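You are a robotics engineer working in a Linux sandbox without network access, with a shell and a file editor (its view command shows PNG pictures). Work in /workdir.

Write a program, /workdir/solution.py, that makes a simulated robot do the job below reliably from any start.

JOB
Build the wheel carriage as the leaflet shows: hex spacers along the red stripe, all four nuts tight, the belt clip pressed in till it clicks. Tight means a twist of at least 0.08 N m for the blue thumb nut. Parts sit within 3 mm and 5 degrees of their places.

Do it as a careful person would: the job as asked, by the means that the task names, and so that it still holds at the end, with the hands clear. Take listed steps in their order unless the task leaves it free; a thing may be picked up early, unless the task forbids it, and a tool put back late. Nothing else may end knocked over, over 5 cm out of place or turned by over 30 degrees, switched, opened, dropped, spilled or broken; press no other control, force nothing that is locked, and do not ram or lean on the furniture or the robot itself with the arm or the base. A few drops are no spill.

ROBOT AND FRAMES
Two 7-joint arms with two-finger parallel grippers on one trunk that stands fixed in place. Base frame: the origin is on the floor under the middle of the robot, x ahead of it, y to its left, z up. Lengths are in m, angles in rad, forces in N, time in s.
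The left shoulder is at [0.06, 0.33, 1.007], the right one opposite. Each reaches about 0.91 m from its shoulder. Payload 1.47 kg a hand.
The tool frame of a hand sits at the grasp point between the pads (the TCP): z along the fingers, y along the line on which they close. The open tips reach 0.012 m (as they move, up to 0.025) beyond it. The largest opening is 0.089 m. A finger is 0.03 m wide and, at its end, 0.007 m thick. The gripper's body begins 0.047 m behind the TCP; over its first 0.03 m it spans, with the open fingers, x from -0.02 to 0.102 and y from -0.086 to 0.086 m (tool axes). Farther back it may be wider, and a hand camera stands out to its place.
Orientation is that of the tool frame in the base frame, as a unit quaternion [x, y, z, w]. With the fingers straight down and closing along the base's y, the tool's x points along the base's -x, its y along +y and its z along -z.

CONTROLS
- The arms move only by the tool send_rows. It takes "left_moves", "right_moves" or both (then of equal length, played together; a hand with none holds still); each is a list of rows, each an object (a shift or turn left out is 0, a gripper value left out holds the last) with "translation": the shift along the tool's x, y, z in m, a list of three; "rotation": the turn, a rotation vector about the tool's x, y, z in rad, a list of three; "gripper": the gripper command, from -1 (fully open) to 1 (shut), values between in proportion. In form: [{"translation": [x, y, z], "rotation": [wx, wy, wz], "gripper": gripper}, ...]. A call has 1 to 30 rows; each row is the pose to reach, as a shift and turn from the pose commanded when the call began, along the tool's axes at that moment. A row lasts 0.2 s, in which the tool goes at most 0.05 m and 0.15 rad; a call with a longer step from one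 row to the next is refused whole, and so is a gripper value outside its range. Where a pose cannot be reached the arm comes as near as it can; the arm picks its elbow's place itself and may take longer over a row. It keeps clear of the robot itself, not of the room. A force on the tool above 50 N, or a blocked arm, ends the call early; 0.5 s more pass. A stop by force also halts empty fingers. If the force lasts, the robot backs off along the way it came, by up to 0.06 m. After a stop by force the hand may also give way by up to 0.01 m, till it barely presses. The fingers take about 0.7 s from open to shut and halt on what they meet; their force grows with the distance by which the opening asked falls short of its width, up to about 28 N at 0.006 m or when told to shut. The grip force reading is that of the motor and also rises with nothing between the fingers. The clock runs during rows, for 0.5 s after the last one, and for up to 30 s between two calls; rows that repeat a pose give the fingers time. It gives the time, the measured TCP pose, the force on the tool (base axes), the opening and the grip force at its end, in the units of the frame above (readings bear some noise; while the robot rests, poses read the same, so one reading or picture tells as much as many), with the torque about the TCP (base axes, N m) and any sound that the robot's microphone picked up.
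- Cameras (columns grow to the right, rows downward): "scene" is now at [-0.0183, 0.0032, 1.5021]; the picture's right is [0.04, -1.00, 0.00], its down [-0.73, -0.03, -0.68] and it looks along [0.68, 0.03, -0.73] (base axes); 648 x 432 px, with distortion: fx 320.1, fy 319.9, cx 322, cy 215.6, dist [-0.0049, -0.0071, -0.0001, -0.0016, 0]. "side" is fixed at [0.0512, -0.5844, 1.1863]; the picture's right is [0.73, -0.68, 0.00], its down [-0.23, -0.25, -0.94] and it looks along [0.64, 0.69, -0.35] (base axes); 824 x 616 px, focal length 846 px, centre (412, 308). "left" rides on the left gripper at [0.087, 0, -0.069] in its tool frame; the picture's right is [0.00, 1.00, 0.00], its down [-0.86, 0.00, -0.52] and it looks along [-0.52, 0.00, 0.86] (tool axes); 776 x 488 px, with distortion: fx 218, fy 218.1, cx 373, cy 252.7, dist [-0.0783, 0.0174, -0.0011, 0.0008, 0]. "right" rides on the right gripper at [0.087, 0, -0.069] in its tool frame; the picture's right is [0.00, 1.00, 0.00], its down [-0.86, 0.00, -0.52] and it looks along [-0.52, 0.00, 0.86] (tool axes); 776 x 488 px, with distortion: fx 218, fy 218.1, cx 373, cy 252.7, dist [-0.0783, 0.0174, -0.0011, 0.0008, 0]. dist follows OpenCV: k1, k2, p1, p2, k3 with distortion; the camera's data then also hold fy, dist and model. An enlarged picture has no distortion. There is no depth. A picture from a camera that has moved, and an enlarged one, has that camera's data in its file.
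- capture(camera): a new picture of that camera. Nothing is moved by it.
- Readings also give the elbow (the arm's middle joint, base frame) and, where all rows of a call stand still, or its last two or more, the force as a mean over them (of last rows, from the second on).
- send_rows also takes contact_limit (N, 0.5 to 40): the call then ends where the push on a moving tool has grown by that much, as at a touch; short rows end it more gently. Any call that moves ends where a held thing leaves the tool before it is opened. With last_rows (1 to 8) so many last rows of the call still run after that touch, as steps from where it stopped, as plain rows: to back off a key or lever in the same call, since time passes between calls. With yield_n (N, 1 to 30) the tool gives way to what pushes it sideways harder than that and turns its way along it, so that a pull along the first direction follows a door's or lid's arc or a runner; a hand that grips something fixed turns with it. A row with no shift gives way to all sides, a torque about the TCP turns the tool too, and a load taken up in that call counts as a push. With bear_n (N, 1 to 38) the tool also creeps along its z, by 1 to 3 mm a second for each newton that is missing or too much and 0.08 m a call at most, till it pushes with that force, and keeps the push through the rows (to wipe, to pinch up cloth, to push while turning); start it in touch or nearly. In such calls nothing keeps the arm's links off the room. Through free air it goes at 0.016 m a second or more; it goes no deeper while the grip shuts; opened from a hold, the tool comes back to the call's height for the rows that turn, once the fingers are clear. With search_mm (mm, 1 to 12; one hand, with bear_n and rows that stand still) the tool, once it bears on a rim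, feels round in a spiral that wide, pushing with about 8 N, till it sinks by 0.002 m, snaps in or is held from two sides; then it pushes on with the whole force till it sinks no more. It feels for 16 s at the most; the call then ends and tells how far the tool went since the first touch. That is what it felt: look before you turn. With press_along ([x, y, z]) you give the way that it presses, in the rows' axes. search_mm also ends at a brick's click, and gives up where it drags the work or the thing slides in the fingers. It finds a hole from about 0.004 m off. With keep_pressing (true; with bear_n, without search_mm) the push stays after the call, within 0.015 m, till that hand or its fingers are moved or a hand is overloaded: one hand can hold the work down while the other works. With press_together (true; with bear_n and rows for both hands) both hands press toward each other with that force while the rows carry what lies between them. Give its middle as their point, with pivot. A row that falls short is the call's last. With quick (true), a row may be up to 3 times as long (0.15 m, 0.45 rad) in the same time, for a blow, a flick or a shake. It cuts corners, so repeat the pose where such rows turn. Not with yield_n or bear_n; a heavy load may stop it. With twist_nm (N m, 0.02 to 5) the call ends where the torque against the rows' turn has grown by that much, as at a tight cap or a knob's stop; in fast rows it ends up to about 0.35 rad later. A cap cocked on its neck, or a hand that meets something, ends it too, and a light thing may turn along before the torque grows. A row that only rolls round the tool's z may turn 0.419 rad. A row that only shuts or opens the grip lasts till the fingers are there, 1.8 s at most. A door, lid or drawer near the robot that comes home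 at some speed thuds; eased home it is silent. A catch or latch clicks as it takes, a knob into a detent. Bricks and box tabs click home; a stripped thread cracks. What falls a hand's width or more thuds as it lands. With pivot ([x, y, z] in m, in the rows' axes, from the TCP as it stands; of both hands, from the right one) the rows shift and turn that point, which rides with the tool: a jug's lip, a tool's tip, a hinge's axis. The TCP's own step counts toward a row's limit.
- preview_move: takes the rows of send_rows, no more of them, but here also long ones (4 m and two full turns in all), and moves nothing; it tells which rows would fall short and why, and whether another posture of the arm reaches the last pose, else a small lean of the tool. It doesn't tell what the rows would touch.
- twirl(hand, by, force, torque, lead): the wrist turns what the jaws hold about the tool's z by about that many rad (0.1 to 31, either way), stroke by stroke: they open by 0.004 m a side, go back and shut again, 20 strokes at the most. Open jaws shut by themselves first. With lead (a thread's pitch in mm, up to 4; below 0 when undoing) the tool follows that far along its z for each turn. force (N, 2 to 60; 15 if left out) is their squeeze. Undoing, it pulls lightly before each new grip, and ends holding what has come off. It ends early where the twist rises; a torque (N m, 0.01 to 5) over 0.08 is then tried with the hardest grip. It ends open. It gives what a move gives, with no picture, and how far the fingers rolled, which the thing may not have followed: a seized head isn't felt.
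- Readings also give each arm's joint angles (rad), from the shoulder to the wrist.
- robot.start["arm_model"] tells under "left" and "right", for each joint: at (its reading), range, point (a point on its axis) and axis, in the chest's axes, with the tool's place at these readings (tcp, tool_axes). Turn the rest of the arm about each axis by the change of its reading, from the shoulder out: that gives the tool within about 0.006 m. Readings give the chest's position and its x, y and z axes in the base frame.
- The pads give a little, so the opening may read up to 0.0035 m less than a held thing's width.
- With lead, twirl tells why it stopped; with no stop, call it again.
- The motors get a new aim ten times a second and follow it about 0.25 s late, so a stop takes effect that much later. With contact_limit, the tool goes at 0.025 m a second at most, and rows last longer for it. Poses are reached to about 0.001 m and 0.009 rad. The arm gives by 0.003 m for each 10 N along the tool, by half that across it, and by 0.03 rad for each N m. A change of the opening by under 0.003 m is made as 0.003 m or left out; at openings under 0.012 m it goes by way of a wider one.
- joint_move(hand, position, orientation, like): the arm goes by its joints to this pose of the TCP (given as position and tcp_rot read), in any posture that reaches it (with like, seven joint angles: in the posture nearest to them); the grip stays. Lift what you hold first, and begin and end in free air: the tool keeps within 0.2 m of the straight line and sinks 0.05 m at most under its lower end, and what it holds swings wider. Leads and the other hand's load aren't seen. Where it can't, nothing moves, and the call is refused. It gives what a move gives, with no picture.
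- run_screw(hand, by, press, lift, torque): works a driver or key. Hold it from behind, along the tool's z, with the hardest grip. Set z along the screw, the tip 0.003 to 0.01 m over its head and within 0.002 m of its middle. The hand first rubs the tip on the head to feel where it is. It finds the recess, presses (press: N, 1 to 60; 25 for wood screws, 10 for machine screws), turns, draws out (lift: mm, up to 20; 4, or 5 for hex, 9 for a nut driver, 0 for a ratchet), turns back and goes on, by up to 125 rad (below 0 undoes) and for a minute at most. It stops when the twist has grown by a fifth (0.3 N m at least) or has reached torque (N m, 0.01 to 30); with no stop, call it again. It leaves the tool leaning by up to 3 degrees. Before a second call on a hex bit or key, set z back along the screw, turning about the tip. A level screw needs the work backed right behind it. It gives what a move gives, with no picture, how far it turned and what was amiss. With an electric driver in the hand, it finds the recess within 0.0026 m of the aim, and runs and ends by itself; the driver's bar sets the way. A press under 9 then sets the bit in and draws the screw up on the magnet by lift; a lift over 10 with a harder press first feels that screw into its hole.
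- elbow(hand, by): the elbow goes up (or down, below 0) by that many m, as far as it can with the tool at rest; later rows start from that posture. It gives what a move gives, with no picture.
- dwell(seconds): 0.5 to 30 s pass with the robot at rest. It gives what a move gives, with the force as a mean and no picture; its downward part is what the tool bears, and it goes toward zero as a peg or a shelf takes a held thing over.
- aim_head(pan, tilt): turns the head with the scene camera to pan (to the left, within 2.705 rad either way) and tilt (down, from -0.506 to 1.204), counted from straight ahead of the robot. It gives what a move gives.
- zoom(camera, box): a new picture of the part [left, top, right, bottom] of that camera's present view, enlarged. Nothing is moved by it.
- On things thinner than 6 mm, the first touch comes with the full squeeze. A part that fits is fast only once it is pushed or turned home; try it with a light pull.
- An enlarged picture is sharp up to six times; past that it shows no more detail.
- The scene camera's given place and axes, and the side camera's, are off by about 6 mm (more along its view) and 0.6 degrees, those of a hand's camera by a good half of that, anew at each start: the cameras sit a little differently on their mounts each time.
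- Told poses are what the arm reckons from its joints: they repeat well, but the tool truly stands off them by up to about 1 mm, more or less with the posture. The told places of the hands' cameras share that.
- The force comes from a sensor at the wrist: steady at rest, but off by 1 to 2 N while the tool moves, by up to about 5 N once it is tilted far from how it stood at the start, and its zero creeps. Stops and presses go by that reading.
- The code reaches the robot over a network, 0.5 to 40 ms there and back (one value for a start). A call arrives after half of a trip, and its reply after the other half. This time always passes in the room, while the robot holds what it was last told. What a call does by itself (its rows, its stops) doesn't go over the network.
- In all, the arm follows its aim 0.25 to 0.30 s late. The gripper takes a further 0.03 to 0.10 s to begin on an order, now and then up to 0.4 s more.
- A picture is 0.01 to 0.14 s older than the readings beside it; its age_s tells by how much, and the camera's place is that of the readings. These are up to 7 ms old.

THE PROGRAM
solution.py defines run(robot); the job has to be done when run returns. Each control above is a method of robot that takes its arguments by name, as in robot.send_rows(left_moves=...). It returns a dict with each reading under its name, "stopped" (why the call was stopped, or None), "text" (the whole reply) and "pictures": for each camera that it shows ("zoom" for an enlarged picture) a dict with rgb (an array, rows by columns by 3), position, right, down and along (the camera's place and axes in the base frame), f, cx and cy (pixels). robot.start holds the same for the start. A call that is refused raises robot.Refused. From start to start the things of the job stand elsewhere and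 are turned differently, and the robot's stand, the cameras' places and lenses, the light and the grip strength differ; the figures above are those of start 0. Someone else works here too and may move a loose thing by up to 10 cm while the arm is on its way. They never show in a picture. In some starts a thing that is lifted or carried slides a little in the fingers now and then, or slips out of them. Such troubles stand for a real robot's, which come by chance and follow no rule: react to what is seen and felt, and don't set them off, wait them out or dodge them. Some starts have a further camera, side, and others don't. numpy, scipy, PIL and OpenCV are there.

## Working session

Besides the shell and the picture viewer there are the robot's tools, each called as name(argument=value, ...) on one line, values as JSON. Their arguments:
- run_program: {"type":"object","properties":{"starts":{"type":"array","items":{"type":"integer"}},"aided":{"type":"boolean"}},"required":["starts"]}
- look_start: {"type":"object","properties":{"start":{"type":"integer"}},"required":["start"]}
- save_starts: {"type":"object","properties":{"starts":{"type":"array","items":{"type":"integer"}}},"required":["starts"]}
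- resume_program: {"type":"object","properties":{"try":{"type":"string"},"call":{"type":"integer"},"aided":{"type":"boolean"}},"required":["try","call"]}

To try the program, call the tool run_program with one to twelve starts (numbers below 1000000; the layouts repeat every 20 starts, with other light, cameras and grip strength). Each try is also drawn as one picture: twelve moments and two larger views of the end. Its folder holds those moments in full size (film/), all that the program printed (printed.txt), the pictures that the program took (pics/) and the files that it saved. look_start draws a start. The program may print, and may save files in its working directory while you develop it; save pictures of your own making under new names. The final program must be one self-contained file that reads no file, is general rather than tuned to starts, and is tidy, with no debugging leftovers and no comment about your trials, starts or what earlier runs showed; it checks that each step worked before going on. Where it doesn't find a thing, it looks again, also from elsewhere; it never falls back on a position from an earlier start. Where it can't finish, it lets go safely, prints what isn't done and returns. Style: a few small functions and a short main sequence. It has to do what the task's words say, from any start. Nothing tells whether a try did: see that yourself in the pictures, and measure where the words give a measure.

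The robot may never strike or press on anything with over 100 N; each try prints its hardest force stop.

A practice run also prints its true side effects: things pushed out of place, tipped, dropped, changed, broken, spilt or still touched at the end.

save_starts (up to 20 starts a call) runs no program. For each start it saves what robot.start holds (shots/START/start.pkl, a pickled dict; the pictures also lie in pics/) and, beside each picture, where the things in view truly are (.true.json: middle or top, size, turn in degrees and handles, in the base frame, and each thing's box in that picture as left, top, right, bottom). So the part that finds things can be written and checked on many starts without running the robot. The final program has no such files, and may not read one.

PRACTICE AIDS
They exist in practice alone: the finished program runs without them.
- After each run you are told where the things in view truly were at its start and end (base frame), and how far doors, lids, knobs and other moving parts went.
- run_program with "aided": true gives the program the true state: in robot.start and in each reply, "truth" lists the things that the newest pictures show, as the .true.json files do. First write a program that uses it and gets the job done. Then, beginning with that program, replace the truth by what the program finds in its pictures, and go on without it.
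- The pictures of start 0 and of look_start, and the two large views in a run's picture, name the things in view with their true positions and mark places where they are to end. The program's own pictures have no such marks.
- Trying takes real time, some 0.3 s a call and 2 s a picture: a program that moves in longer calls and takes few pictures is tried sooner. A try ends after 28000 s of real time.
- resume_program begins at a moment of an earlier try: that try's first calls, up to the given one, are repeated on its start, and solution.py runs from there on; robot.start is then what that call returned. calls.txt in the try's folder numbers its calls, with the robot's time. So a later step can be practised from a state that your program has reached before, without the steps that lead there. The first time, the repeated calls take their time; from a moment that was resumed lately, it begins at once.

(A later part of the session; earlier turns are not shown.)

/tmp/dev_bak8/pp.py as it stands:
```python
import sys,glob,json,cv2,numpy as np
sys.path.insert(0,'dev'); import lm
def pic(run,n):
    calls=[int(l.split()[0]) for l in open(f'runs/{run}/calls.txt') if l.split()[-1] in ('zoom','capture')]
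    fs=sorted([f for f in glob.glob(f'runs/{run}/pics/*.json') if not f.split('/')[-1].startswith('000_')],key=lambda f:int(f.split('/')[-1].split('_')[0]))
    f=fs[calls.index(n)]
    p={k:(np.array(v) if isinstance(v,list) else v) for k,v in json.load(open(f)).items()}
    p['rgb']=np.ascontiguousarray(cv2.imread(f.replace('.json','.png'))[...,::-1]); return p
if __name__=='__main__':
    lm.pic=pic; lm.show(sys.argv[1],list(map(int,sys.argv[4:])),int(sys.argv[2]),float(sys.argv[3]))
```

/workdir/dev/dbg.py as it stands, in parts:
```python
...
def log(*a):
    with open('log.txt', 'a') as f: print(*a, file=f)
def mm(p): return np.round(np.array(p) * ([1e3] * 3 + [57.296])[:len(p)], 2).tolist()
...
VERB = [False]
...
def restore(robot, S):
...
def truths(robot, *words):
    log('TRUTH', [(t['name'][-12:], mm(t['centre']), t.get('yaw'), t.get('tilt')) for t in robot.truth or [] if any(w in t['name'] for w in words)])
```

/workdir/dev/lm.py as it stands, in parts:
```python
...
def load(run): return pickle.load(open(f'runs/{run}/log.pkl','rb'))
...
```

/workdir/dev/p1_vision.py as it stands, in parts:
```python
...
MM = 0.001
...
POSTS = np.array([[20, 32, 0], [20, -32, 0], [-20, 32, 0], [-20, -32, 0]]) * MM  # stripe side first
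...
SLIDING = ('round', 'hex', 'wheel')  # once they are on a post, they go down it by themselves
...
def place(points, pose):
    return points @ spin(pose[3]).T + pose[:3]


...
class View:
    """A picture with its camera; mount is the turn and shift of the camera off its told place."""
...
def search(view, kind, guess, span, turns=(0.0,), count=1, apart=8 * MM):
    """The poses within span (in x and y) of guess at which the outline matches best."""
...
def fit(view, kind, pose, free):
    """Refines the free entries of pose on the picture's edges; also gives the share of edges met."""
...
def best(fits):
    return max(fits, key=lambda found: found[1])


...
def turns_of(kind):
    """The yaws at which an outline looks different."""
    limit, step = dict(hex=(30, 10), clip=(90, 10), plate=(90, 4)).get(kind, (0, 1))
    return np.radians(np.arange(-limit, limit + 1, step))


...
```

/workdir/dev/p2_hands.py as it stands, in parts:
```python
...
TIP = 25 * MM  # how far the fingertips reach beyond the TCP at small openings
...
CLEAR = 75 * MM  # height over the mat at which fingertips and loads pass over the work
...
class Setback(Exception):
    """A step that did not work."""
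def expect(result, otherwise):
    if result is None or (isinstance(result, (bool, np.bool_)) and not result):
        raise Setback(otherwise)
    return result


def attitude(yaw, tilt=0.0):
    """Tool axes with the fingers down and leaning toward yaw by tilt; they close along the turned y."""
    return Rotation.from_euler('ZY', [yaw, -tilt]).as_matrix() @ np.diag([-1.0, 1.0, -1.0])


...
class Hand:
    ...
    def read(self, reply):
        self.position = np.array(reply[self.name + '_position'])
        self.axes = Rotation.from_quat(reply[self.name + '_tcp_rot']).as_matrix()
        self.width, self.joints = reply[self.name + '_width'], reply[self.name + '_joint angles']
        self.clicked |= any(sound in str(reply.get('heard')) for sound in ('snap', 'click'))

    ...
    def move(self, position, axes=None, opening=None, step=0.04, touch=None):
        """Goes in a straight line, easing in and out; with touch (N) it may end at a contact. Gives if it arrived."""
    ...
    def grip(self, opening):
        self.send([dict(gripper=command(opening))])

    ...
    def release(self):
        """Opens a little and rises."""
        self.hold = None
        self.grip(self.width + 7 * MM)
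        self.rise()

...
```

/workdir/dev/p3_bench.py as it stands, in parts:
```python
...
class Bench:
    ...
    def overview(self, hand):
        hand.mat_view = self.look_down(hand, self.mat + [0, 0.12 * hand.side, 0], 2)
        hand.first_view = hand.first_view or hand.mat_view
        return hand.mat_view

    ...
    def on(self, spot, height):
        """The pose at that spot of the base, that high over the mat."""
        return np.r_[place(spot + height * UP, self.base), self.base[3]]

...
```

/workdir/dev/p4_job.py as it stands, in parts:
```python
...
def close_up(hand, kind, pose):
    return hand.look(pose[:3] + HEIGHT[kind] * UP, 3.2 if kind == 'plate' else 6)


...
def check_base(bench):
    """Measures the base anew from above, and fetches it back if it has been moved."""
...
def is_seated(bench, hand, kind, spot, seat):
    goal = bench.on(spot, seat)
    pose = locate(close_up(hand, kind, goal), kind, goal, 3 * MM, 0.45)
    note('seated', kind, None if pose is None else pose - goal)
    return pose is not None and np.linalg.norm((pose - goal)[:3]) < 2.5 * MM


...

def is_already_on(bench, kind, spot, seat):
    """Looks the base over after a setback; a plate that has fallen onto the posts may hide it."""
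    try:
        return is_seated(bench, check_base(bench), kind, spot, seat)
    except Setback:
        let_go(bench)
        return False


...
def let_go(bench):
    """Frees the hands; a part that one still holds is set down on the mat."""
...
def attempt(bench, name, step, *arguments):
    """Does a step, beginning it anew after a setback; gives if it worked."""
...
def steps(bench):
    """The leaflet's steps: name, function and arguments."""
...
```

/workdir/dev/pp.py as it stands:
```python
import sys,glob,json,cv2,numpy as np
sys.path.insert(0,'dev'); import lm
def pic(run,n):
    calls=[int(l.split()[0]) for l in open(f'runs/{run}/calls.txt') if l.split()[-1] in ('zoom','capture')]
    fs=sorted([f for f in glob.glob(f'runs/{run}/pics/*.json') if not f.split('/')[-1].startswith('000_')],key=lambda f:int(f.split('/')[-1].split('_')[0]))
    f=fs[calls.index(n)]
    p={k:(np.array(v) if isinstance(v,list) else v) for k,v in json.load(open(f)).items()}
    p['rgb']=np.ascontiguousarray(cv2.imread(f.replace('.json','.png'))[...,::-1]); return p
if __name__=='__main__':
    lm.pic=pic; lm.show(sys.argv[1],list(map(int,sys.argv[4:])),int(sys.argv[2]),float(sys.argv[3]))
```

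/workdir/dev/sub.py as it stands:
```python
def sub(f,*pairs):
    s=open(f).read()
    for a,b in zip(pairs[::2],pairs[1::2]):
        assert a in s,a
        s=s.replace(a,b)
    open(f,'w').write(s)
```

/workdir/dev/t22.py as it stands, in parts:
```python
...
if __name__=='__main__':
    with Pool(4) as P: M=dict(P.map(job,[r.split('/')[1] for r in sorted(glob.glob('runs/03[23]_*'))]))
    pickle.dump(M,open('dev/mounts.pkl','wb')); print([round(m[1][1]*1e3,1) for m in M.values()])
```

View /workdir/dev/m.png

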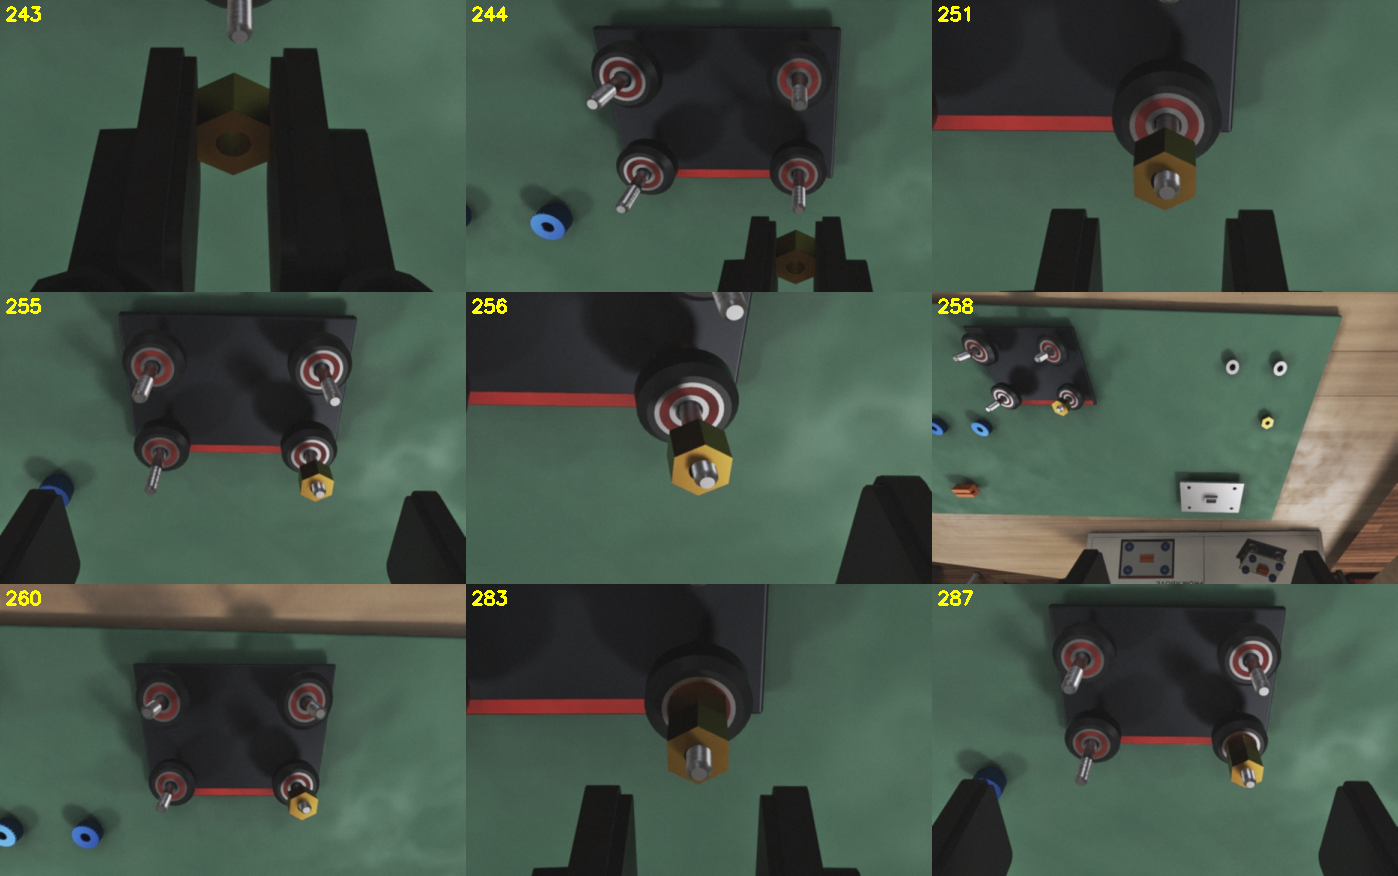

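```bash
cd /workdir; cat dev/mk.sh dev/final.sh; ls dev; cat dev/dbg.py
```

```text
cd /workdir; cat dev/p1_vision.py dev/p2_hands.py dev/p3_bench.py $(ls dev/p4_job.py 2>/dev/null) dev/dbg.py dev/$1.py > solution.py; python3 -m py_compile solution.py; rm -rf __pycache__
cd /workdir; cat dev/p1_vision.py dev/p2_hands.py dev/p3_bench.py dev/p4_job.py | grep -v "^ *note(" > solution.py; python3 -m py_compile solution.py; rm -rf __pycache__
a1.py
base0.py
chk.py
cont.py
cont_up.py
dbg.py
e1.py
e10.py
e11.py
e12.py
e13.py
e14.py
e2.py
e3.py
e4.py
e5.py
e6.py
e7.py
e8.py
e9.py
f.sh
final.sh
full.py
g.sh
geo0.py
geo1.py
lm.py
m.png
m1.png
m2.png
m_scene.png
m_side.png
mk.sh
mont.py
mounts.pkl
p1_vision.py
p2_hands.py
p3_bench.py
p4_job.py
pp.py
res.sh
sh.sh
shares.py
step.sh
sub.py
summ.py
t1.py
t10.py
t11.py
t12.py
t13.py
t14.py
t15.py
t16.py
t17.py
t18.py
t19.py
t2.py
t20.py
t21.py
t22.py
t23.py
t3.py
t4.py
t5.py
t6.py
t7.py
t8.py
t9.py


# ---- dev only
import time as _time, traceback as _tb
np.set_printoptions(precision=4, suppress=True, linewidth=220)
_T0 = _time.time()
def log(*a):
    with open('log.txt', 'a') as f: print(*a, file=f)
def mm(p): return np.round(np.array(p) * ([1e3] * 3 + [57.296])[:len(p)], 2).tolist()
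class Spy:
    def __init__(s, robot, n=0):
        s.robot, s.n, s.start, s.Refused = robot, n, robot.start, robot.Refused
        s.truth = robot.start.get('truth')
    def __getattr__(s, name):
        def call(**k):
            s.n += 1
            try: r = getattr(s.robot, name)(**k)
            except Exception as e:
                log(s.n, name, 'REFUSED', e); raise
            if r.get('truth'): s.truth = r['truth']
            h = k.get('hand') or k.get('camera') or ('left' if 'left_moves' in k else 'right')
            o = {a: b for a, b in k.items() if not a.endswith('_moves') and a not in ('hand', 'box', 'camera')}
            if h + '_position' in r:
                rows = k.get(h + '_moves', [])
                e = Rotation.from_matrix(Rotation.from_quat(r[h + '_tcp_rot']).as_matrix() @ np.diag([-1., 1, -1])).as_euler('ZYX', degrees=True)
                extra = {a: b for a, b in r.items() if a not in s.start and a not in ('truth', 'left_moves') and 'mean' not in a and 'allow' not in a}
                log(s.n, name, h, len(rows), o or '', 'p', mm(r[h + '_position']), 'e', np.round(e, 1).tolist(), 'F', r[h + '_contact_force'], 'T', r[h + '_torque'], 'w %.1f' % (1e3 * r[h + '_width']), r[h + '_grip_force'], 'el', np.round(r[h + '_elbow'], 2).tolist(), 'q7', r[h + '_joint angles'][6], 't', r['time_s'], 'real %d' % (_time.time() - _T0), (r['stopped'] or '')[:75], {a: b for a, b in extra.items() if not a.startswith('stopped')} or '')
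            else: log(s.n, name, h, o or '')
            s.last = r
            return r
        return call
_fit = fit
VERB = [False]
def fit(view, kind, pose, free):
    p, q = _fit(view, kind, pose, free)
    if view.f > 500 and VERB[0]: log('    fit', kind, mm(p), 'share %.2f' % q)
    return p, q
def state(b): log('STATE', repr([b.mat.tolist(), b.base.tolist(), [(h.mount.tolist(), float(h.floor), h.hold and [x.tolist() for x in h.hold]) for h in b.hands], b.covered, _STEP[0]]))
def restore(robot, S):
    robot = Spy(robot)
    pics = {}
    for n in ('left', 'right'):
        pics[n] = robot.capture(camera=n)['pictures'][n]
    robot.start = dict(robot.start); robot.start.update(robot.dwell(seconds=0.5)); robot.start['pictures'] = pics
    b = Bench(robot); b.mat, b.base = np.array(S[0]), np.array(S[1])
    for h, (m, f, hold) in zip(b.hands, S[2]): h.mount, h.floor, h.hold = np.array(m), f, hold and tuple(map(np.array, hold))
    b.active = min(b.hands, key=lambda h: abs(h.position[1]))
    _STEP[0] = S[4]; b.fitted = [s[2:] for s in steps(b)[:S[4]] if s[1] is put_on]
    VERB[0] = True; _B.append(b)
    return robot, b
_B = []; _STEP = [0]
def note(tag, kind, x):
    log('  NOTE', tag, kind, mm(x) if isinstance(x, np.ndarray) else x)
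    if tag == 'SETBACK':
        if _B[0].active: _B[0].robot.capture(camera=_B[0].active.name)
        _B[0].robot.capture(camera='scene')
_attempt = attempt
def attempt(bench, step, *a):
    name = step if isinstance(step, str) else step.__name__
    if isinstance(step, str): step, a = a[0], a[1:]
    if not _B: _B.append(bench)
    log('==', _STEP[0], step.__name__, a[:1] if a and isinstance(a[0], str) else '')
    if bench.base is not None: state(bench)
    VERB[0] = step is not get_ready
    r = _attempt(bench, name, step, *a); _STEP[0] += 1
    return r
_run = run
def guard(f):
    def run(robot):
        try: f(robot)
        except Exception:
            log(_tb.format_exc()); print(_tb.format_exc()[-500:])
    return run
def truths(robot, *words):
    log('TRUTH', [(t['name'][-12:], mm(t['centre']), t.get('yaw'), t.get('tilt')) for t in robot.truth or [] if any(w in t['name'] for w in words)])
```

```bash
cd /workdir; sed -i "s#runs/03\[23\]_\*#runs/03[234]_*#" dev/t22.py; time python3 dev/t22.py; nproc
```

```text
[np.float64(747.2), np.float64(746.1), np.float64(748.1), np.float64(747.4), np.float64(748.1), np.float64(747.3), np.float64(747.6), np.float64(747.6), np.float64(747.4), np.float64(746.9), np.float64(748.3), np.float64(748.2), np.float64(747.8), np.float64(748.8), np.float64(747.1), np.float64(746.9), np.float64(748.0), np.float64(748.0), np.float64(747.7), np.float64(747.9), np.float64(747.2), np.float64(747.8), np.float64(748.0), np.float64(748.8), np.float64(746.9), np.float64(747.3), np.float64(748.0), np.float64(747.4), np.float64(747.4), np.float64(747.2), np.float64(748.5), np.float64(748.6), np.float64(747.8), np.float64(748.2), np.float64(748.6), np.float64(747.7)]
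2
real	4m13.619s
user	7m26.735s
sys	0m51.937s
```

```bash
cd /workdir; cat > dev/t24.py <<'E'
import sys,json,cv2,glob,pickle,re; sys.path.insert(0,'dev'); sys.path.insert(0,'.')
import numpy as np
from collections import Counter
tot=Counter()
for d in sorted(glob.glob('runs/03[234]_*')):
    run=d.split('/')[1]
    C=[l.split() for l in open(f'{d}/calls.txt')]; T=''.join(c[-1][0] for c in C)
    out=[]
    for m in re.finditer('(?=szz(s{4,})z)',T):
        i=m.start(); n=len(m.group(1))
        t=[float(C[k][1]) for k in range(i+2,i+3+n)]
        out.append((i+4+n,n,np.round(np.diff(t),1).tolist()))
    out=out[:12]
    for o in out: tot[o[1]]+=1
    print(run,[(a,n,x[1:-2]) for a,n,x in out if n>4])
print(tot)
E
python3 dev/t24.py; cat dev/res.sh dev/step.sh dev/cont.py dev/cont_up.py dev/full.py
```

```text
032_start29 [(75, 7, [2.7, 1.6, 1.6, 20.2]), (99, 9, [3.7, 1.4, 1.4, 17.2, 16.7, 16.8]), (145, 7, [5.0, 1.0, 2.7, 1.0]), (181, 7, [5.0, 1.0, 2.7, 1.0]), (262, 7, [5.0, 1.0, 2.7, 1.0]), (298, 7, [5.1, 0.9, 2.8, 1.0]), (335, 7, [4.9, 0.9, 2.8, 1.0]), (371, 7, [5.0, 1.0, 2.7, 1.0]), (408, 7, [4.9, 1.0, 2.7, 1.0])]
032_start30 [(75, 6, [2.6, 1.5, 3.8]), (232, 5, [2.5, 2.1])]
032_start31 [(74, 6, [1.8, 1.7, 4.7]), (232, 7, [2.3, 1.4, 1.6, 4.6])]
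032_start32 [(229, 5, [2.5, 2.2])]
032_start33 []
032_start34 [(94, 5, [1.9, 4.7])]
032_start35 [(163, 7, [5.3, 0.9, 0.8, 1.2]), (247, 6, [2.5, 1.4, 2.2])]
032_start36 [(75, 7, [1.6, 2.5, 1.7, 6.5]), (95, 5, [2.7, 3.8]), (232, 6, [2.3, 1.4, 2.2]), (256, 6, [1.7, 2.3, 2.2])]
032_start37 [(94, 6, [2.6, 1.6, 3.7]), (116, 6, [1.7, 1.6, 4.7]), (136, 5, [1.8, 4.8]), (278, 7, [1.7, 2.3, 1.4, 5.9]), (328, 6, [1.7, 1.5, 3.2])]
032_start38 [(67, 7, [5.2, 1.2, 0.9, 2.8]), (270, 5, [2.6, 2.1])]
032_start39 [(126, 7, [5.2, 0.9, 1.0, 2.7])]
032_start40 [(189, 5, [1.6, 3.9]), (230, 5, [1.7, 3.1]), (274, 5, [2.2, 2.1])]
033_start41 [(75, 6, [2.7, 1.6, 3.7]), (234, 6, [2.4, 1.3, 2.2]), (256, 5, [2.3, 2.2])]
033_start42 []
033_start43 [(127, 7, [5.2, 1.0, 1.0, 2.7])]
033_start44 [(75, 6, [2.7, 1.6, 3.7]), (232, 5, [2.5, 2.1]), (274, 5, [1.7, 3.2])]
033_start45 [(74, 6, [2.7, 1.6, 3.7]), (133, 5, [1.9, 4.7]), (232, 6, [1.8, 2.2, 2.2]), (254, 5, [1.8, 3.1]), (276, 7, [1.7, 1.4, 1.5, 4.8]), (298, 6, [1.7, 1.5, 3.1])]
033_start46 []
033_start47 [(93, 5, [2.6, 3.8]), (231, 5, [2.5, 2.2]), (254, 5, [2.5, 2.2])]
033_start48 [(75, 6, [1.9, 2.4, 3.8]), (96, 6, [2.6, 1.6, 3.7]), (207, 7, [5.2, 1.1, 0.8, 0.9])]
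033_start49 [(96, 8, [4.0, 5.1, 0.9, 2.7, 1.0]), (122, 5, [2.6, 3.7]), (259, 5, [2.5, 2.1]), (303, 7, [1.6, 1.5, 1.5, 4.8])]
033_start50 []
033_start51 [(74, 5, [2.7, 3.8])]
033_start54 [(73, 5, [2.6, 3.8]), (230, 6, [2.5, 1.3, 2.2]), (247, 9, [5.2, 1.0, 2.7, 2.6, 5.1, 0.9]), (262, 5, [2.6, 2.1])]
034_start52 [(249, 5, [2.4, 2.2])]
034_start53 [(74, 5, [2.7, 3.7])]
034_start55 [(74, 6, [1.9, 2.5, 1.7]), (96, 5, [2.7, 3.8]), (118, 7, [1.7, 1.6, 1.7, 6.7]), (228, 6, [4.4, 0.9, 2.8]), (249, 9, [5.2, 0.9, 2.8, 3.1, 4.9, 1.0]), (283, 5, [2.5, 2.2])]
034_start56 []
034_start57 [(74, 6, [1.8, 2.5, 3.8]), (254, 6, [2.4, 1.5, 2.1])]
034_start58 [(230, 6, [1.7, 2.2, 2.2]), (253, 6, [1.6, 1.6, 2.3])]
034_start59 [(73, 5, [2.7, 3.7])]
034_start60 [(92, 5, [2.6, 3.7])]
034_start61 [(251, 6, [1.6, 2.3, 1.5]), (283, 6, [2.5, 1.3, 1.5])]
034_start62 [(86, 7, [6.0, 1.8, 1.0, 2.7]), (248, 6, [2.6, 1.4, 2.1])]
034_start63 [(73, 5, [2.7, 3.8]), (125, 7, [5.2, 1.0, 1.0, 2.8])]
034_start67 [(74, 6, [2.6, 1.5, 3.7]), (95, 6, [1.8, 2.4, 3.8]), (233, 6, [2.5, 1.3, 1.5]), (256, 6, [2.4, 1.4, 1.6])]
Counter({4: 336, 6: 30, 5: 29, 7: 21, 9: 3, 8: 1})
# usage: res.sh exp run call  -> builds solution.py with S = last STATE logged at or before call
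cd /workdir; sh dev/mk.sh $1; python3 - <<P >> solution.py
S=None
for l in open('runs/$2/log.txt'):
    w=l.split()
    if w and w[0].isdigit() and int(w[0])>$3: break
    if l.startswith('STATE'): S=l[6:]
print('\nS =',S)
P
# usage: step.sh run step   (log of one step, compact)
awk -v s=$2 '$1=="=="{p=($2==s)} p' /workdir/runs/$1/log.txt | grep -v "STATE\|capture" | sed -e 's/send_rows //; s/ T \[[^]]*\]//; s/ el .* t / t /; s/, / /g; s/ real [0-9]*//; s/stopped in row \([0-9]*\) ([a-z ]*):/STOP\1/; s/the force on the tool changed.*/F/; s/the torque grew.*/T/; s/contact_limit/cl/' | cut -c1-${3:-135}
@guard
def run(robot):
    robot, b = restore(robot, S)
    for s in steps(b)[_STEP[0]:]:
        if not attempt(b, *s): return print('GAVE UP', s[0])
    print('done')
@guard
def run(robot):
    robot, b = restore(robot, S)
    b.active = b.left
    s = steps(b)[_STEP[0]]
    def first(bench, *a):
        if not hasattr(b, 'once'):
            b.once = 1; b.overview(b.left); raise Setback('resumed after a slip')
        s[1](bench, *a)
    print(attempt(b, s[0], first, *s[2:]))
    truths(robot, 'plate')
@guard
def run(robot):
    _run(Spy(robot))
```

```bash
cd /workdir; cat dev/sub.py; python3 - <<'E'
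import sys; sys.path.insert(0,'dev'); sys.path.insert(0,'.')
import pickle, numpy as np, solution as S, pp
M=pickle.load(open('dev/mounts.pkl','rb'))
m,f=M['034_start61'][0]
print(M['034_start61'])
v=S.View(pp.pic('034_start61',255),m)
base,q=S.fit(v,'posts',np.array([0.622,-0.017,f,0.]),[0,1,3]); print(base,q)
for n in (251,256):
    v=S.View(pp.pic('034_start61',n),m)
    for z in range(34,46,2):
        g=np.r_[S.place(S.POSTS[0]+[0,0,z*1e-3],base),0]
        p,q=S.fit(v,'hex',g,[0,1,2,3]); print(n,z,np.round((p-g)[:2]*1e3,2),round((p[2]-f)*1e3,1),round(q,2))
E
grep -n "note(" dev/p4_job.py dev/p3_bench.py | head -20; grep -n "def is_seated" -A8 dev/p4_job.py dev/p3_bench.py
```

```text
def sub(f,*pairs):
    s=open(f).read()
    for a,b in zip(pairs[::2],pairs[1::2]):
        assert a in s,a
        s=s.replace(a,b)
    open(f,'w').write(s)
[(array([-0.00621375, -0.00107204, -0.005317  ,  0.00102905,  0.00144155,
       -0.00118942]), np.float64(0.7481943670569631)), (array([-0.00442265, -0.00105954,  0.00100032,  0.00177583,  0.00301301,
       -0.00609483]), np.float64(0.7477575552430381))]
[ 0.62132524 -0.01675437  0.74819437 -0.0020534 ] 0.2375
251 34 [2.55 0.03] 30.4 0.0
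251 36 [ 1.29 -0.2 ] 33.8 0.0
251 38 [ 2.09 -0.22] 35.5 0.15
251 40 [ 0.23 -0.09] 39.7 0.27
251 42 [1.14 0.17] 39.7 0.22
251 44 [0. 0.] 44.0 0.0
256 34 [0. 0.] 34.0 0.0
256 36 [-0.85 -0.02] 36.7 0.0
256 38 [-7.3  -1.86] 46.6 0.17
256 40 [0.87 0.61] 39.6 0.78
256 42 [ 0.22 -0.03] 42.1 0.21
256 44 [-2.62 -1.3 ] 47.7 0.18
dev/p4_job.py:101:    note('match', (rest, round(overlap, 2)), pose)
dev/p4_job.py:179:    note('grip', rest, (round(heading(axes), 2), round(lean(axes), 2), round(ahead / MM, 1)))
dev/p4_job.py:324:    note('drift', kind, pose - held)
dev/p4_job.py:334:    note('seated', kind, None if pose is None else pose - goal)
dev/p4_job.py:348:    note('aim', kind, hand.held_pose() - bench.on(spot, mouth + 3 * MM))
dev/p4_job.py:352:            note('push', (kind, force), hand.held_pose() - bench.on(spot, seat))
dev/p4_job.py:358:            note('caught', kind, hand.held_pose() - bench.on(spot, seat))
dev/p4_job.py:360:    note('end', kind, hand.held_pose() - bench.on(spot, seat))
dev/p4_job.py:412:    note('nut', round(descent / MM, 1), top - bench.on(spot, 0)[:3])
dev/p4_job.py:514:            note('SETBACK', name, setback)
dev/p4_job.py:331:def is_seated(bench, hand, kind, spot, seat):
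dev/p4_job.py-332-    goal = bench.on(spot, seat)
dev/p4_job.py-333-    pose = locate(close_up(hand, kind, goal), kind, goal, 3 * MM, 0.45)
dev/p4_job.py-334-    note('seated', kind, None if pose is None else pose - goal)
dev/p4_job.py-335-    return pose is not None and np.linalg.norm((pose - goal)[:3]) < 2.5 * MM
dev/p4_job.py-336-
dev/p4_job.py-337-
dev/p4_job.py-338-def stroke(hand, angle, **options):
dev/p4_job.py-339-    """Turns a nut down with the fingers shut, or winds back (angle below 0) with them open; gives if it was stopped."""
```

```bash
cd /workdir; python3 - <<'E'
import sys; sys.path.insert(0,'dev')
from sub import sub
sub('dev/p4_job.py','''def is_already_on(bench, kind, spot, seat):
    """Looks the base over after a setback; a plate that has fallen onto the posts may hide it."""
    try:
        return is_seated(bench, check_base(bench), kind, spot, seat)
    except Setback:
        let_go(bench)
        return False
''','''def sweep_post(bench, hand, spot):
    """Runs the fingertips down both sides of a post's thread, at whose lower end a part may hang."""
    hand.move(bench.on(spot, CLEAR + TIP)[:3], opening=8 * MM)
    through = hand.move(bench.on(spot, 41 * MM + TIP)[:3], step=4 * MM, touch=10)
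    hand.release()
    expect(through, 'a part is stuck on its post')


def is_already_on(bench, kind, spot, seat):
    """Looks the base over after a setback; a plate that has fallen onto the posts may hide it."""
    try:
        hand = check_base(bench)
    except Setback:
        let_go(bench)
        return False
    if kind in SLIDING:
        sweep_post(bench, hand, spot)
    return is_seated(bench, hand, kind, spot, seat)
''')
E
cat > dev/e15.py <<'E'
@guard
def run(robot):
    robot, b = restore(robot, S)
    b.active = b.left
    b.overview(b.left)
    s = steps(b)[_STEP[0]]
    def first(bench, *a):
        if not hasattr(b, 'once'):
            b.once = 1; raise Setback('resumed with a hanging part')
        s[1](bench, *a)
    print(attempt(b, s[0], first, *s[2:]))
    truths(robot, 'hex')
S = [[0.707, -0.017, 0.7482], [0.6215, -0.0168, 0.7482, 0.0], [([-0.00621375, -0.00107204, -0.005317, 0.00102905, 0.00144155, -0.00118942], 0.748194, None), ([-0.00442265, -0.00105954, 0.00100032, 0.00177583, 0.00301301, -0.00609483], 0.747758, None)], False, 10]
E
sh dev/mk.sh e15
```

```text
(no output)
```

resume_program(try="034_start61", call=251)

```text
start 61: the program ran to its end; ended at 451 s after 27 calls; force stops 0; side effects: none; picture: runs/035_start61/film.png
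truly, at the start (base frame, m): carriage base plate middle [0.729, -0.015, 0.774], turned -91.0 degrees; round spacer middle [0.617, 0.082, 0.752], turned -91.0 degrees; round spacer middle [0.619, 0.174, 0.752], turned -91.0 degrees; black guide wheel middle [0.617, -0.103, 0.753], turned -91.0 degrees; round spacer middle [0.618, 0.128, 0.752], turned -91.0 degrees; round spacer middle [0.62, 0.22, 0.752], turned -91.0 degrees; black guide wheel middle [0.616, -0.158, 0.753], turned -91.0 degrees; brass hex spacer middle [0.672, 0.081, 0.752], turned -91.0 degrees; brass hex spacer middle [0.674, 0.173, 0.752], turned -91.0 degrees; black guide wheel middle [0.615, -0.213, 0.753], turned -91.0 degrees; brass hex spacer middle [0.673, 0.127, 0.752], turned -91.0 degrees; brass hex spacer middle [0.675, 0.219, 0.752], turned -91.0 degrees; black guide wheel middle [0.613, -0.268, 0.753], turned -91.0 degrees; carriage top plate middle [0.788, 0.158, 0.762], turned -91.0 degrees; blue thumb nut middle [0.682, -0.109, 0.754], turned -91.0 degrees; blue thumb nut middle [0.681, -0.161, 0.754], turned -91.0 degrees
truly, at the end (base frame, m): carriage base plate middle [0.622, -0.017, 0.774], turned -90.0 degrees; round spacer middle [0.602, 0.015, 0.76], turned -71.0 degrees; round spacer middle [0.619, 0.174, 0.752], turned -91.0 degrees; black guide wheel middle [0.642, 0.015, 0.77], turned -109.0 degrees; round spacer middle [0.602, -0.048, 0.76], turned -77.0 degrees; round spacer middle [0.62, 0.22, 0.752], turned -91.0 degrees; black guide wheel middle [0.641, -0.048, 0.77], turned -87.0 degrees; brass hex spacer middle [0.642, 0.015, 0.76], turned -90.0 degrees; brass hex spacer middle [0.641, 0.016, 0.78], turned -97.0 degrees; black guide wheel middle [0.602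, 0.015, 0.77], turned -134.0 degrees; brass hex spacer middle [0.641, -0.049, 0.76], turned -90.0 degrees; brass hex spacer middle [0.675, 0.219, 0.752], turned -91.0 degrees; black guide wheel middle [0.602, -0.048, 0.77], turned -2.0 degrees; carriage top plate middle [0.788, 0.158, 0.762], turned -91.0 degrees; blue thumb nut middle [0.682, -0.109, 0.754], turned -91.0 degrees; blue thumb nut middle [0.681, -0.161, 0.754], turned -91.0 degrees
Setback in fitting a hex spacer: resumed with a hanging part.
Setback in fitting a hex spacer: a part is stuck on its post.
True
```

```bash
cd /workdir; grep -v "    fit\|STATE" runs/035_start61/log.txt | sed -e 's/send_rows //; s/ el .* t / t /; s/, / /g; s/ real [0-9]*//' | cut -c1-210
```

```text
1 capture left 
2 capture right 
3 dwell right 0 {'seconds': 0.5} p [567.1 -264.0 968.9] e [-5.8 -0.2 -0.2] F [-0.1 0.0 0.4] T [0.0 -0.01 0.01] w 88.8 0.0 t 420.9  
4 left 11  p [646.9 143.4 968.3] e [-0.0 -15.1 0.1] F [0.4 0.2 -0.1] T [0.0 0.04 -0.02] w 88.8 0.0 t 423.6  
5 zoom left 
== 10 first ('hex',)
  NOTE SETBACK fitting a hex spacer resumed with a hanging part
6 capture left 
7 capture scene 
8 left 1  p [646.9 143.3 968.3] e [-0.0 -15.1 0.1] F [0.3 0.1 -0.1] T [-0.01 0.02 -0.02] w 88.8 0.0 t 424.5  
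9 right 1  p [567.1 -264.0 968.9] e [-5.8 -0.2 -0.2] F [0.5 -0.1 0.6] T [0.01 0.08 0.0] w 88.8 0.2 t 425.2  
10 left 12  p [621.8 -17.4 849.0] e [0.1 0.3 -0.1] F [0.6 0.3 -0.2] T [-0.04 0.08 0.0] w 88.8 0.0 t 428.2  
11 zoom left 
12 left 5  p [642.2 16.7 848.4] e [0.0 0.3 0.0] F [0.4 0.1 -0.2] T [-0.01 0.06 -0.01] w 7.2 0.1 t 430.1  
13 left 17 {'contact_limit': 10} p [643.2 16.1 820.9] e [0.1 0.0 -0.1] F [-1.1 2.0 8.7] T [0.05 0.15 -0.01] w 7.2 0.0 t 434.1  
14 left 1  p [643.3 16.2 820.4] e [0.1 0.0 -0.1] F [0.4 0.4 0.0] T [-0.04 0.05 0.0] w 14.1 0.1 t 435.6  
15 left 6  p [642.2 16.5 842.7] e [0.1 0.0 -0.1] F [0.5 0.4 -0.3] T [-0.05 0.07 -0.01] w 14.1 0.1 t 437.3  
  NOTE SETBACK fitting a hex spacer a part is stuck on its post
16 capture left 
17 capture scene 
18 left 1  p [642.2 16.5 842.6] e [0.1 0.0 -0.1] F [0.4 0.3 -0.2] T [-0.04 0.06 -0.01] w 21.3 0.0 t 438.3  
19 left 4  p [642.4 15.9 847.9] e [0.1 0.0 -0.1] F [0.5 0.3 -0.4] T [-0.04 0.07 -0.01] w 21.3 0.0 t 439.7  
20 right 1  p [567.1 -264.0 968.9] e [-5.8 -0.2 -0.2] F [0.3 -0.2 0.2] T [0.03 0.06 0.0] w 88.8 0.1 t 440.4  
21 left 5  p [621.9 -15.3 848.2] e [0.1 0.1 -0.1] F [0.5 0.3 -0.2] T [-0.04 0.08 0.0] w 88.8 0.0 t 442.0  
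22 zoom left 
23 left 5  p [642.8 16.0 848.2] e [0.1 0.0 -0.1] F [0.5 0.3 0.0] T [-0.04 0.07 -0.01] w 7.2 0.1 t 443.8  
24 left 17 {'contact_limit': 10} p [642.0 16.6 814.3] e [0.1 0.0 -0.1] F [0.5 0.4 -0.1] T [-0.05 0.06 0.0] w 7.2 0.0 t 447.8  
25 left 1  p [642.0 16.7 814.3] e [0.1 0.0 -0.1] F [0.5 0.3 0.1] T [-0.04 0.07 -0.01] w 14.4 0.1 t 448.7  
26 left 7  p [642.1 16.7 848.1] e [0.1 0.0 -0.1] F [0.5 0.2 0.0] T [-0.03 0.06 -0.01] w 14.4 0.0 t 450.7  
27 zoom left 
  NOTE seated hex [-0.37 0.11 0.0 -7.13]
TRUTH []
```

```bash
cd /workdir; python3 - <<'E'
s=open('dev/e15.py').read()
S=s[s.index('S = [['):]
open('dev/e16.py','w').write('''def height(b, h, kind, spot, seat):
    v = close_up(h, kind, b.on(spot, 34 * MM)); VERB[0] = False
    r = []
    for z in (seat, 39.7 * MM):
        g = b.on(spot, z)
        r.append(best(fit(v, kind, s, [0, 1, 3] if kind == 'hex' else [0, 1]) for s in search(v, kind, g, 2 * MM, turns_of(kind), 2, MM))[1])
    return ('HANGS' if r[1] > r[0] else 'seated'), np.round(r, 2).tolist()
@guard
def run(robot):
    robot, b = restore(robot, S)
    b.active = h = b.left
    b.overview(h); kind, spot, seat = 'hex', POSTS[0], 28 * MM
    rng = np.random.default_rng(1)
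    for trial in range(16):
        check_base(b); h.move(b.on(spot, CLEAR + TIP)[:3], opening=20 * MM)
        for k in range(6):
            st = height(b, h, kind, spot, seat); log('RES', trial, k, st)
            if st[0] == 'seated': break
            check_base(b)
            try: sweep_post(b, h, spot); log('RES   through')
            except Setback as e: log('RES   stopped')
        else: break
        h.move(b.on(spot, seat + 1.2 * MM + TIP)[:3], attitude(b.base[3]), step=0.01, touch=3); h.grip(0)
        a = rng.uniform(0, 6.3); off = np.array([np.cos(a), np.sin(a), 0]) * 0.9 * MM
        h.move(b.on(spot, 45 * MM + TIP)[:3], step=0.004); h.move(b.on(spot + off, 45 * MM + TIP)[:3])
        for f in (4, 6):
            if h.move(b.on(spot + off, 36 * MM + TIP)[:3], step=0.004, touch=f) and h.position[2] < h.floor + TIP + 38 * MM: break
        log('RES let go at', mm(h.position - [0, 0, h.floor + TIP + 1.2 * MM])[2], round(a, 1))
        h.release()
'''+S)
E
sh dev/mk.sh e16
```

```text
(no output)
```

resume_program(try="034_start61", call=251)

```text
start 61: the program ran to its end; ended at 770 s after 236 calls; force stops 0; side effects: none; picture: runs/036_start61/film.png
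truly, at the start (base frame, m): carriage base plate middle [0.729, -0.015, 0.774], turned -91.0 degrees; round spacer middle [0.617, 0.082, 0.752], turned -91.0 degrees; round spacer middle [0.619, 0.174, 0.752], turned -91.0 degrees; black guide wheel middle [0.617, -0.103, 0.753], turned -91.0 degrees; round spacer middle [0.618, 0.128, 0.752], turned -91.0 degrees; round spacer middle [0.62, 0.22, 0.752], turned -91.0 degrees; black guide wheel middle [0.616, -0.158, 0.753], turned -91.0 degrees; brass hex spacer middle [0.672, 0.081, 0.752], turned -91.0 degrees; brass hex spacer middle [0.674, 0.173, 0.752], turned -91.0 degrees; black guide wheel middle [0.615, -0.213, 0.753], turned -91.0 degrees; brass hex spacer middle [0.673, 0.127, 0.752], turned -91.0 degrees; brass hex spacer middle [0.675, 0.219, 0.752], turned -91.0 degrees; black guide wheel middle [0.613, -0.268, 0.753], turned -91.0 degrees; carriage top plate middle [0.788, 0.158, 0.762], turned -91.0 degrees; blue thumb nut middle [0.682, -0.109, 0.754], turned -91.0 degrees; blue thumb nut middle [0.681, -0.161, 0.754], turned -91.0 degrees
truly, at the end (base frame, m): carriage base plate middle [0.625, -0.012, 0.774], turned -90.0 degrees; round spacer middle [0.605, 0.019, 0.76], turned -70.0 degrees; round spacer middle [0.619, 0.174, 0.752], turned -91.0 degrees; black guide wheel middle [0.645, 0.019, 0.77], turned -108.0 degrees; round spacer middle [0.606, -0.044, 0.76], turned -76.0 degrees; round spacer middle [0.62, 0.22, 0.752], turned -91.0 degrees; black guide wheel middle [0.645, -0.044, 0.77], turned -86.0 degrees; brass hex spacer middle [0.645, 0.019, 0.76], turned -89.0 degrees; brass hex spacer middle [0.645, 0.02, 0.78], turned -82.0 degrees; black guide wheel middle [0.605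, 0.019, 0.77], turned -133.0 degrees; brass hex spacer middle [0.645, -0.044, 0.76], turned -89.0 degrees; brass hex spacer middle [0.675, 0.219, 0.752], turned -91.0 degrees; black guide wheel middle [0.605, -0.044, 0.77], turned -1.0 degrees; carriage top plate middle [0.788, 0.158, 0.762], turned -91.0 degrees; blue thumb nut middle [0.682, -0.109, 0.754], turned -91.0 degrees; blue thumb nut middle [0.681, -0.161, 0.754], turned -91.0 degrees
```

```bash
cd /workdir; grep "RES\|Error\|Setback" runs/036_start61/log.txt
```

```text
RES 0 0 ('HANGS', [0.21, 0.73])
RES   through
RES 0 1 ('seated', [0.69, 0.15])
RES let go at 39.11 3.2
RES 1 0 ('seated', [0.67, 0.0])
RES let go at 39.31 6.0
RES 2 0 ('seated', [0.56, 0.0])
RES let go at 35.21 0.9
RES 3 0 ('seated', [0.59, 0.15])
RES let go at 39.11 6.0
RES 4 0 ('seated', [0.65, 0.0])
RES let go at 39.61 2.0
RES 5 0 ('seated', [0.63, 0.14])
RES let go at 34.71 2.7
RES 6 0 ('seated', [0.63, 0.0])
RES let go at 35.11 5.2
RES 7 0 ('seated', [0.64, 0.14])
RES let go at 39.91 2.6
RES 8 0 ('HANGS', [0.21, 0.73])
RES   through
RES 8 1 ('seated', [0.59, 0.17])
RES let go at 40.01 3.5
RES 9 0 ('seated', [0.67, 0.14])
RES let go at 39.41 0.2
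RES 10 0 ('HANGS', [0.26, 0.73])
RES   through
RES 10 1 ('seated', [0.73, 0.0])
RES let go at 39.71 4.7
RES 11 0 ('HANGS', [0.23, 0.76])
RES   through
RES 11 1 ('seated', [0.67, 0.0])
RES let go at 40.11 3.4
RES 12 0 ('HANGS', [0.15, 0.76])
RES   through
RES 12 1 ('seated', [0.65, 0.17])
RES let go at 39.51 2.1
RES 13 0 ('HANGS', [0.22, 0.73])
RES   through
RES 13 1 ('seated', [0.65, 0.15])
RES let go at 35.01 5.0
RES 14 0 ('seated', [0.63, 0.0])
RES let go at 39.61 1.9
RES 15 0 ('seated', [0.72, 0.15])
RES let go at 34.71 2.9
```

```bash
cd /workdir; sh dev/final.sh; diff solution.py /tmp/sol_034.py; ls runs/034_start57/film; for s in 57; do tail -62 runs/034_start$s/calls.txt | awk '{printf "%s:%s:%s  ", $1,$2,substr($4,1,1)}'; done; echo; python3 - <<'E'
import re
for s in (59,60):
    C=[l.split() for l in open(f'/workdir/runs/034_start{s}/calls.txt')]
    print(s,' '.join(f'{c[0]}:{float(c[1]):.0f}' if c[-1]=='zoom' else '.' for c in C if 340<int(c[0])<480))
E
```

```text
1060,1067d1059
< def sweep_post(bench, hand, spot):
<     """Runs the fingertips down both sides of a post's thread, at whose lower end a part may hang."""
<     hand.move(bench.on(spot, CLEAR + TIP)[:3], opening=8 * MM)
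<     through = hand.move(bench.on(spot, 41 * MM + TIP)[:3], step=4 * MM, touch=10)
<     hand.release()
<     expect(through, 'a part is stuck on its post')
< 
< 
1071c1063
<         hand = check_base(bench)
---
>         return is_seated(bench, check_base(bench), kind, spot, seat)
1075,1077d1066
<     if kind in SLIDING:
<         sweep_post(bench, hand, spot)
<     return is_seated(bench, hand, kind, spot, seat)
00_0s.png
01_37s.png
02_77s.png
03_130s.png
04_192s.png
05_276s.png
06_383s.png
07_528s.png
08_703s.png
09_871s.png
10_1021s.png
11_1189s.png
543:1058.5:s  544:1061.5:s  545:1064.4:s  546:1067.5:s  547:1070.9:s  548:1073.9:s  549:1076.9:s  550:1079.9:s  551:1082.9:s  552:1085.8:s  553:1088.8:s  554:1091.8:s  555:1094.8:s  556:1098.2:s  557:1101.2:s  558:1104.2:s  559:1107.1:s  560:1109.2:s  561:1111.0:s  562:1112.5:s  563:1113.5:s  564:1115.3:s  565:1117.3:s  566:1117.3:z  567:1118.6:s  568:1121.8:s  569:1123.6:j  570:1124.8:s  571:1126.6:s  572:1128.0:s  573:1131.0:s  574:1133.1:s  575:1139.7:s  576:1146.3:s  577:1148.1:j  578:1148.1:z  579:1149.0:z  580:1152.0:s  581:1152.0:z  582:1152.3:z  583:1153.7:s  584:1158.3:s  585:1159.3:s  586:1159.3:z  587:1162.0:s  588:1168.6:s  589:1168.7:z  590:1168.8:z  591:1171.4:s  592:1173.3:s  593:1174.9:s  594:1176.1:s  595:1177.1:s  596:1178.9:s  597:1178.9:z  598:1179.9:s  599:1180.9:s  600:1182.7:s  601:1182.7:z  602:1183.5:z  603:1185.1:s  604:1188.5:s  
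59 341:587 . . . . . . 348:601 . 350:604 351:604 . 353:607 354:607 . . . 358:614 . . 361:621 362:621 . . . . . . 369:634 . 371:637 372:637 . 374:640 375:640 . . . 379:647 . . 382:657 383:657 . . . . . . 390:670 . . . 394:674 395:675 . 397:678 398:678 . 400:681 401:681 . . . 405:688 . . 408:698 409:698 . . . . . . 416:710 . 418:712 . . . . . . . . . . . 430:758 . . . . . . . . . . . . . . . . . . . . . . . . . . 457:831 . 459:833 . . . . . . . . . . . . . . . . . . . .
60 341:584 342:585 . . . . . . 349:598 . 351:601 352:602 . 354:604 355:604 . . . 359:612 . . 362:621 363:621 . . . . . . 370:634 . . . 374:637 375:638 . 377:641 378:642 . 380:644 381:644 . . . 385:652 . . 388:661 389:661 . . . . . . 396:675 . 398:676 . . . . . . . . . . . . 411:723 . . . . . . . . . . . . . . . . . . . . . . . . . . 438:793 . 440:795 . . . . . . . . . . . . . . . . . . . . . . . . . . 467:867 . . . . . . . . . . . 479:896
```

```bash
cd /workdir; python3 - <<'E'
import sys; sys.path.insert(0,'dev')
import pp,lm,cv2
ims=[]
for run,ns in (('034_start57',(597,601,602)),('034_start59',(390,394,395)),('034_start60',(370,374,375))):
    for n in ns:
        im=cv2.resize(pp.pic(run,n)['rgb'],None,fx=.6,fy=.6,interpolation=cv2.INTER_AREA); cv2.putText(im,f'{run[9:]}/{n}',(5,20),0,0.6,(255,255,0),2); ims.append(im)
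lm.put(ims,3)
E
```

```text
(no output)
```

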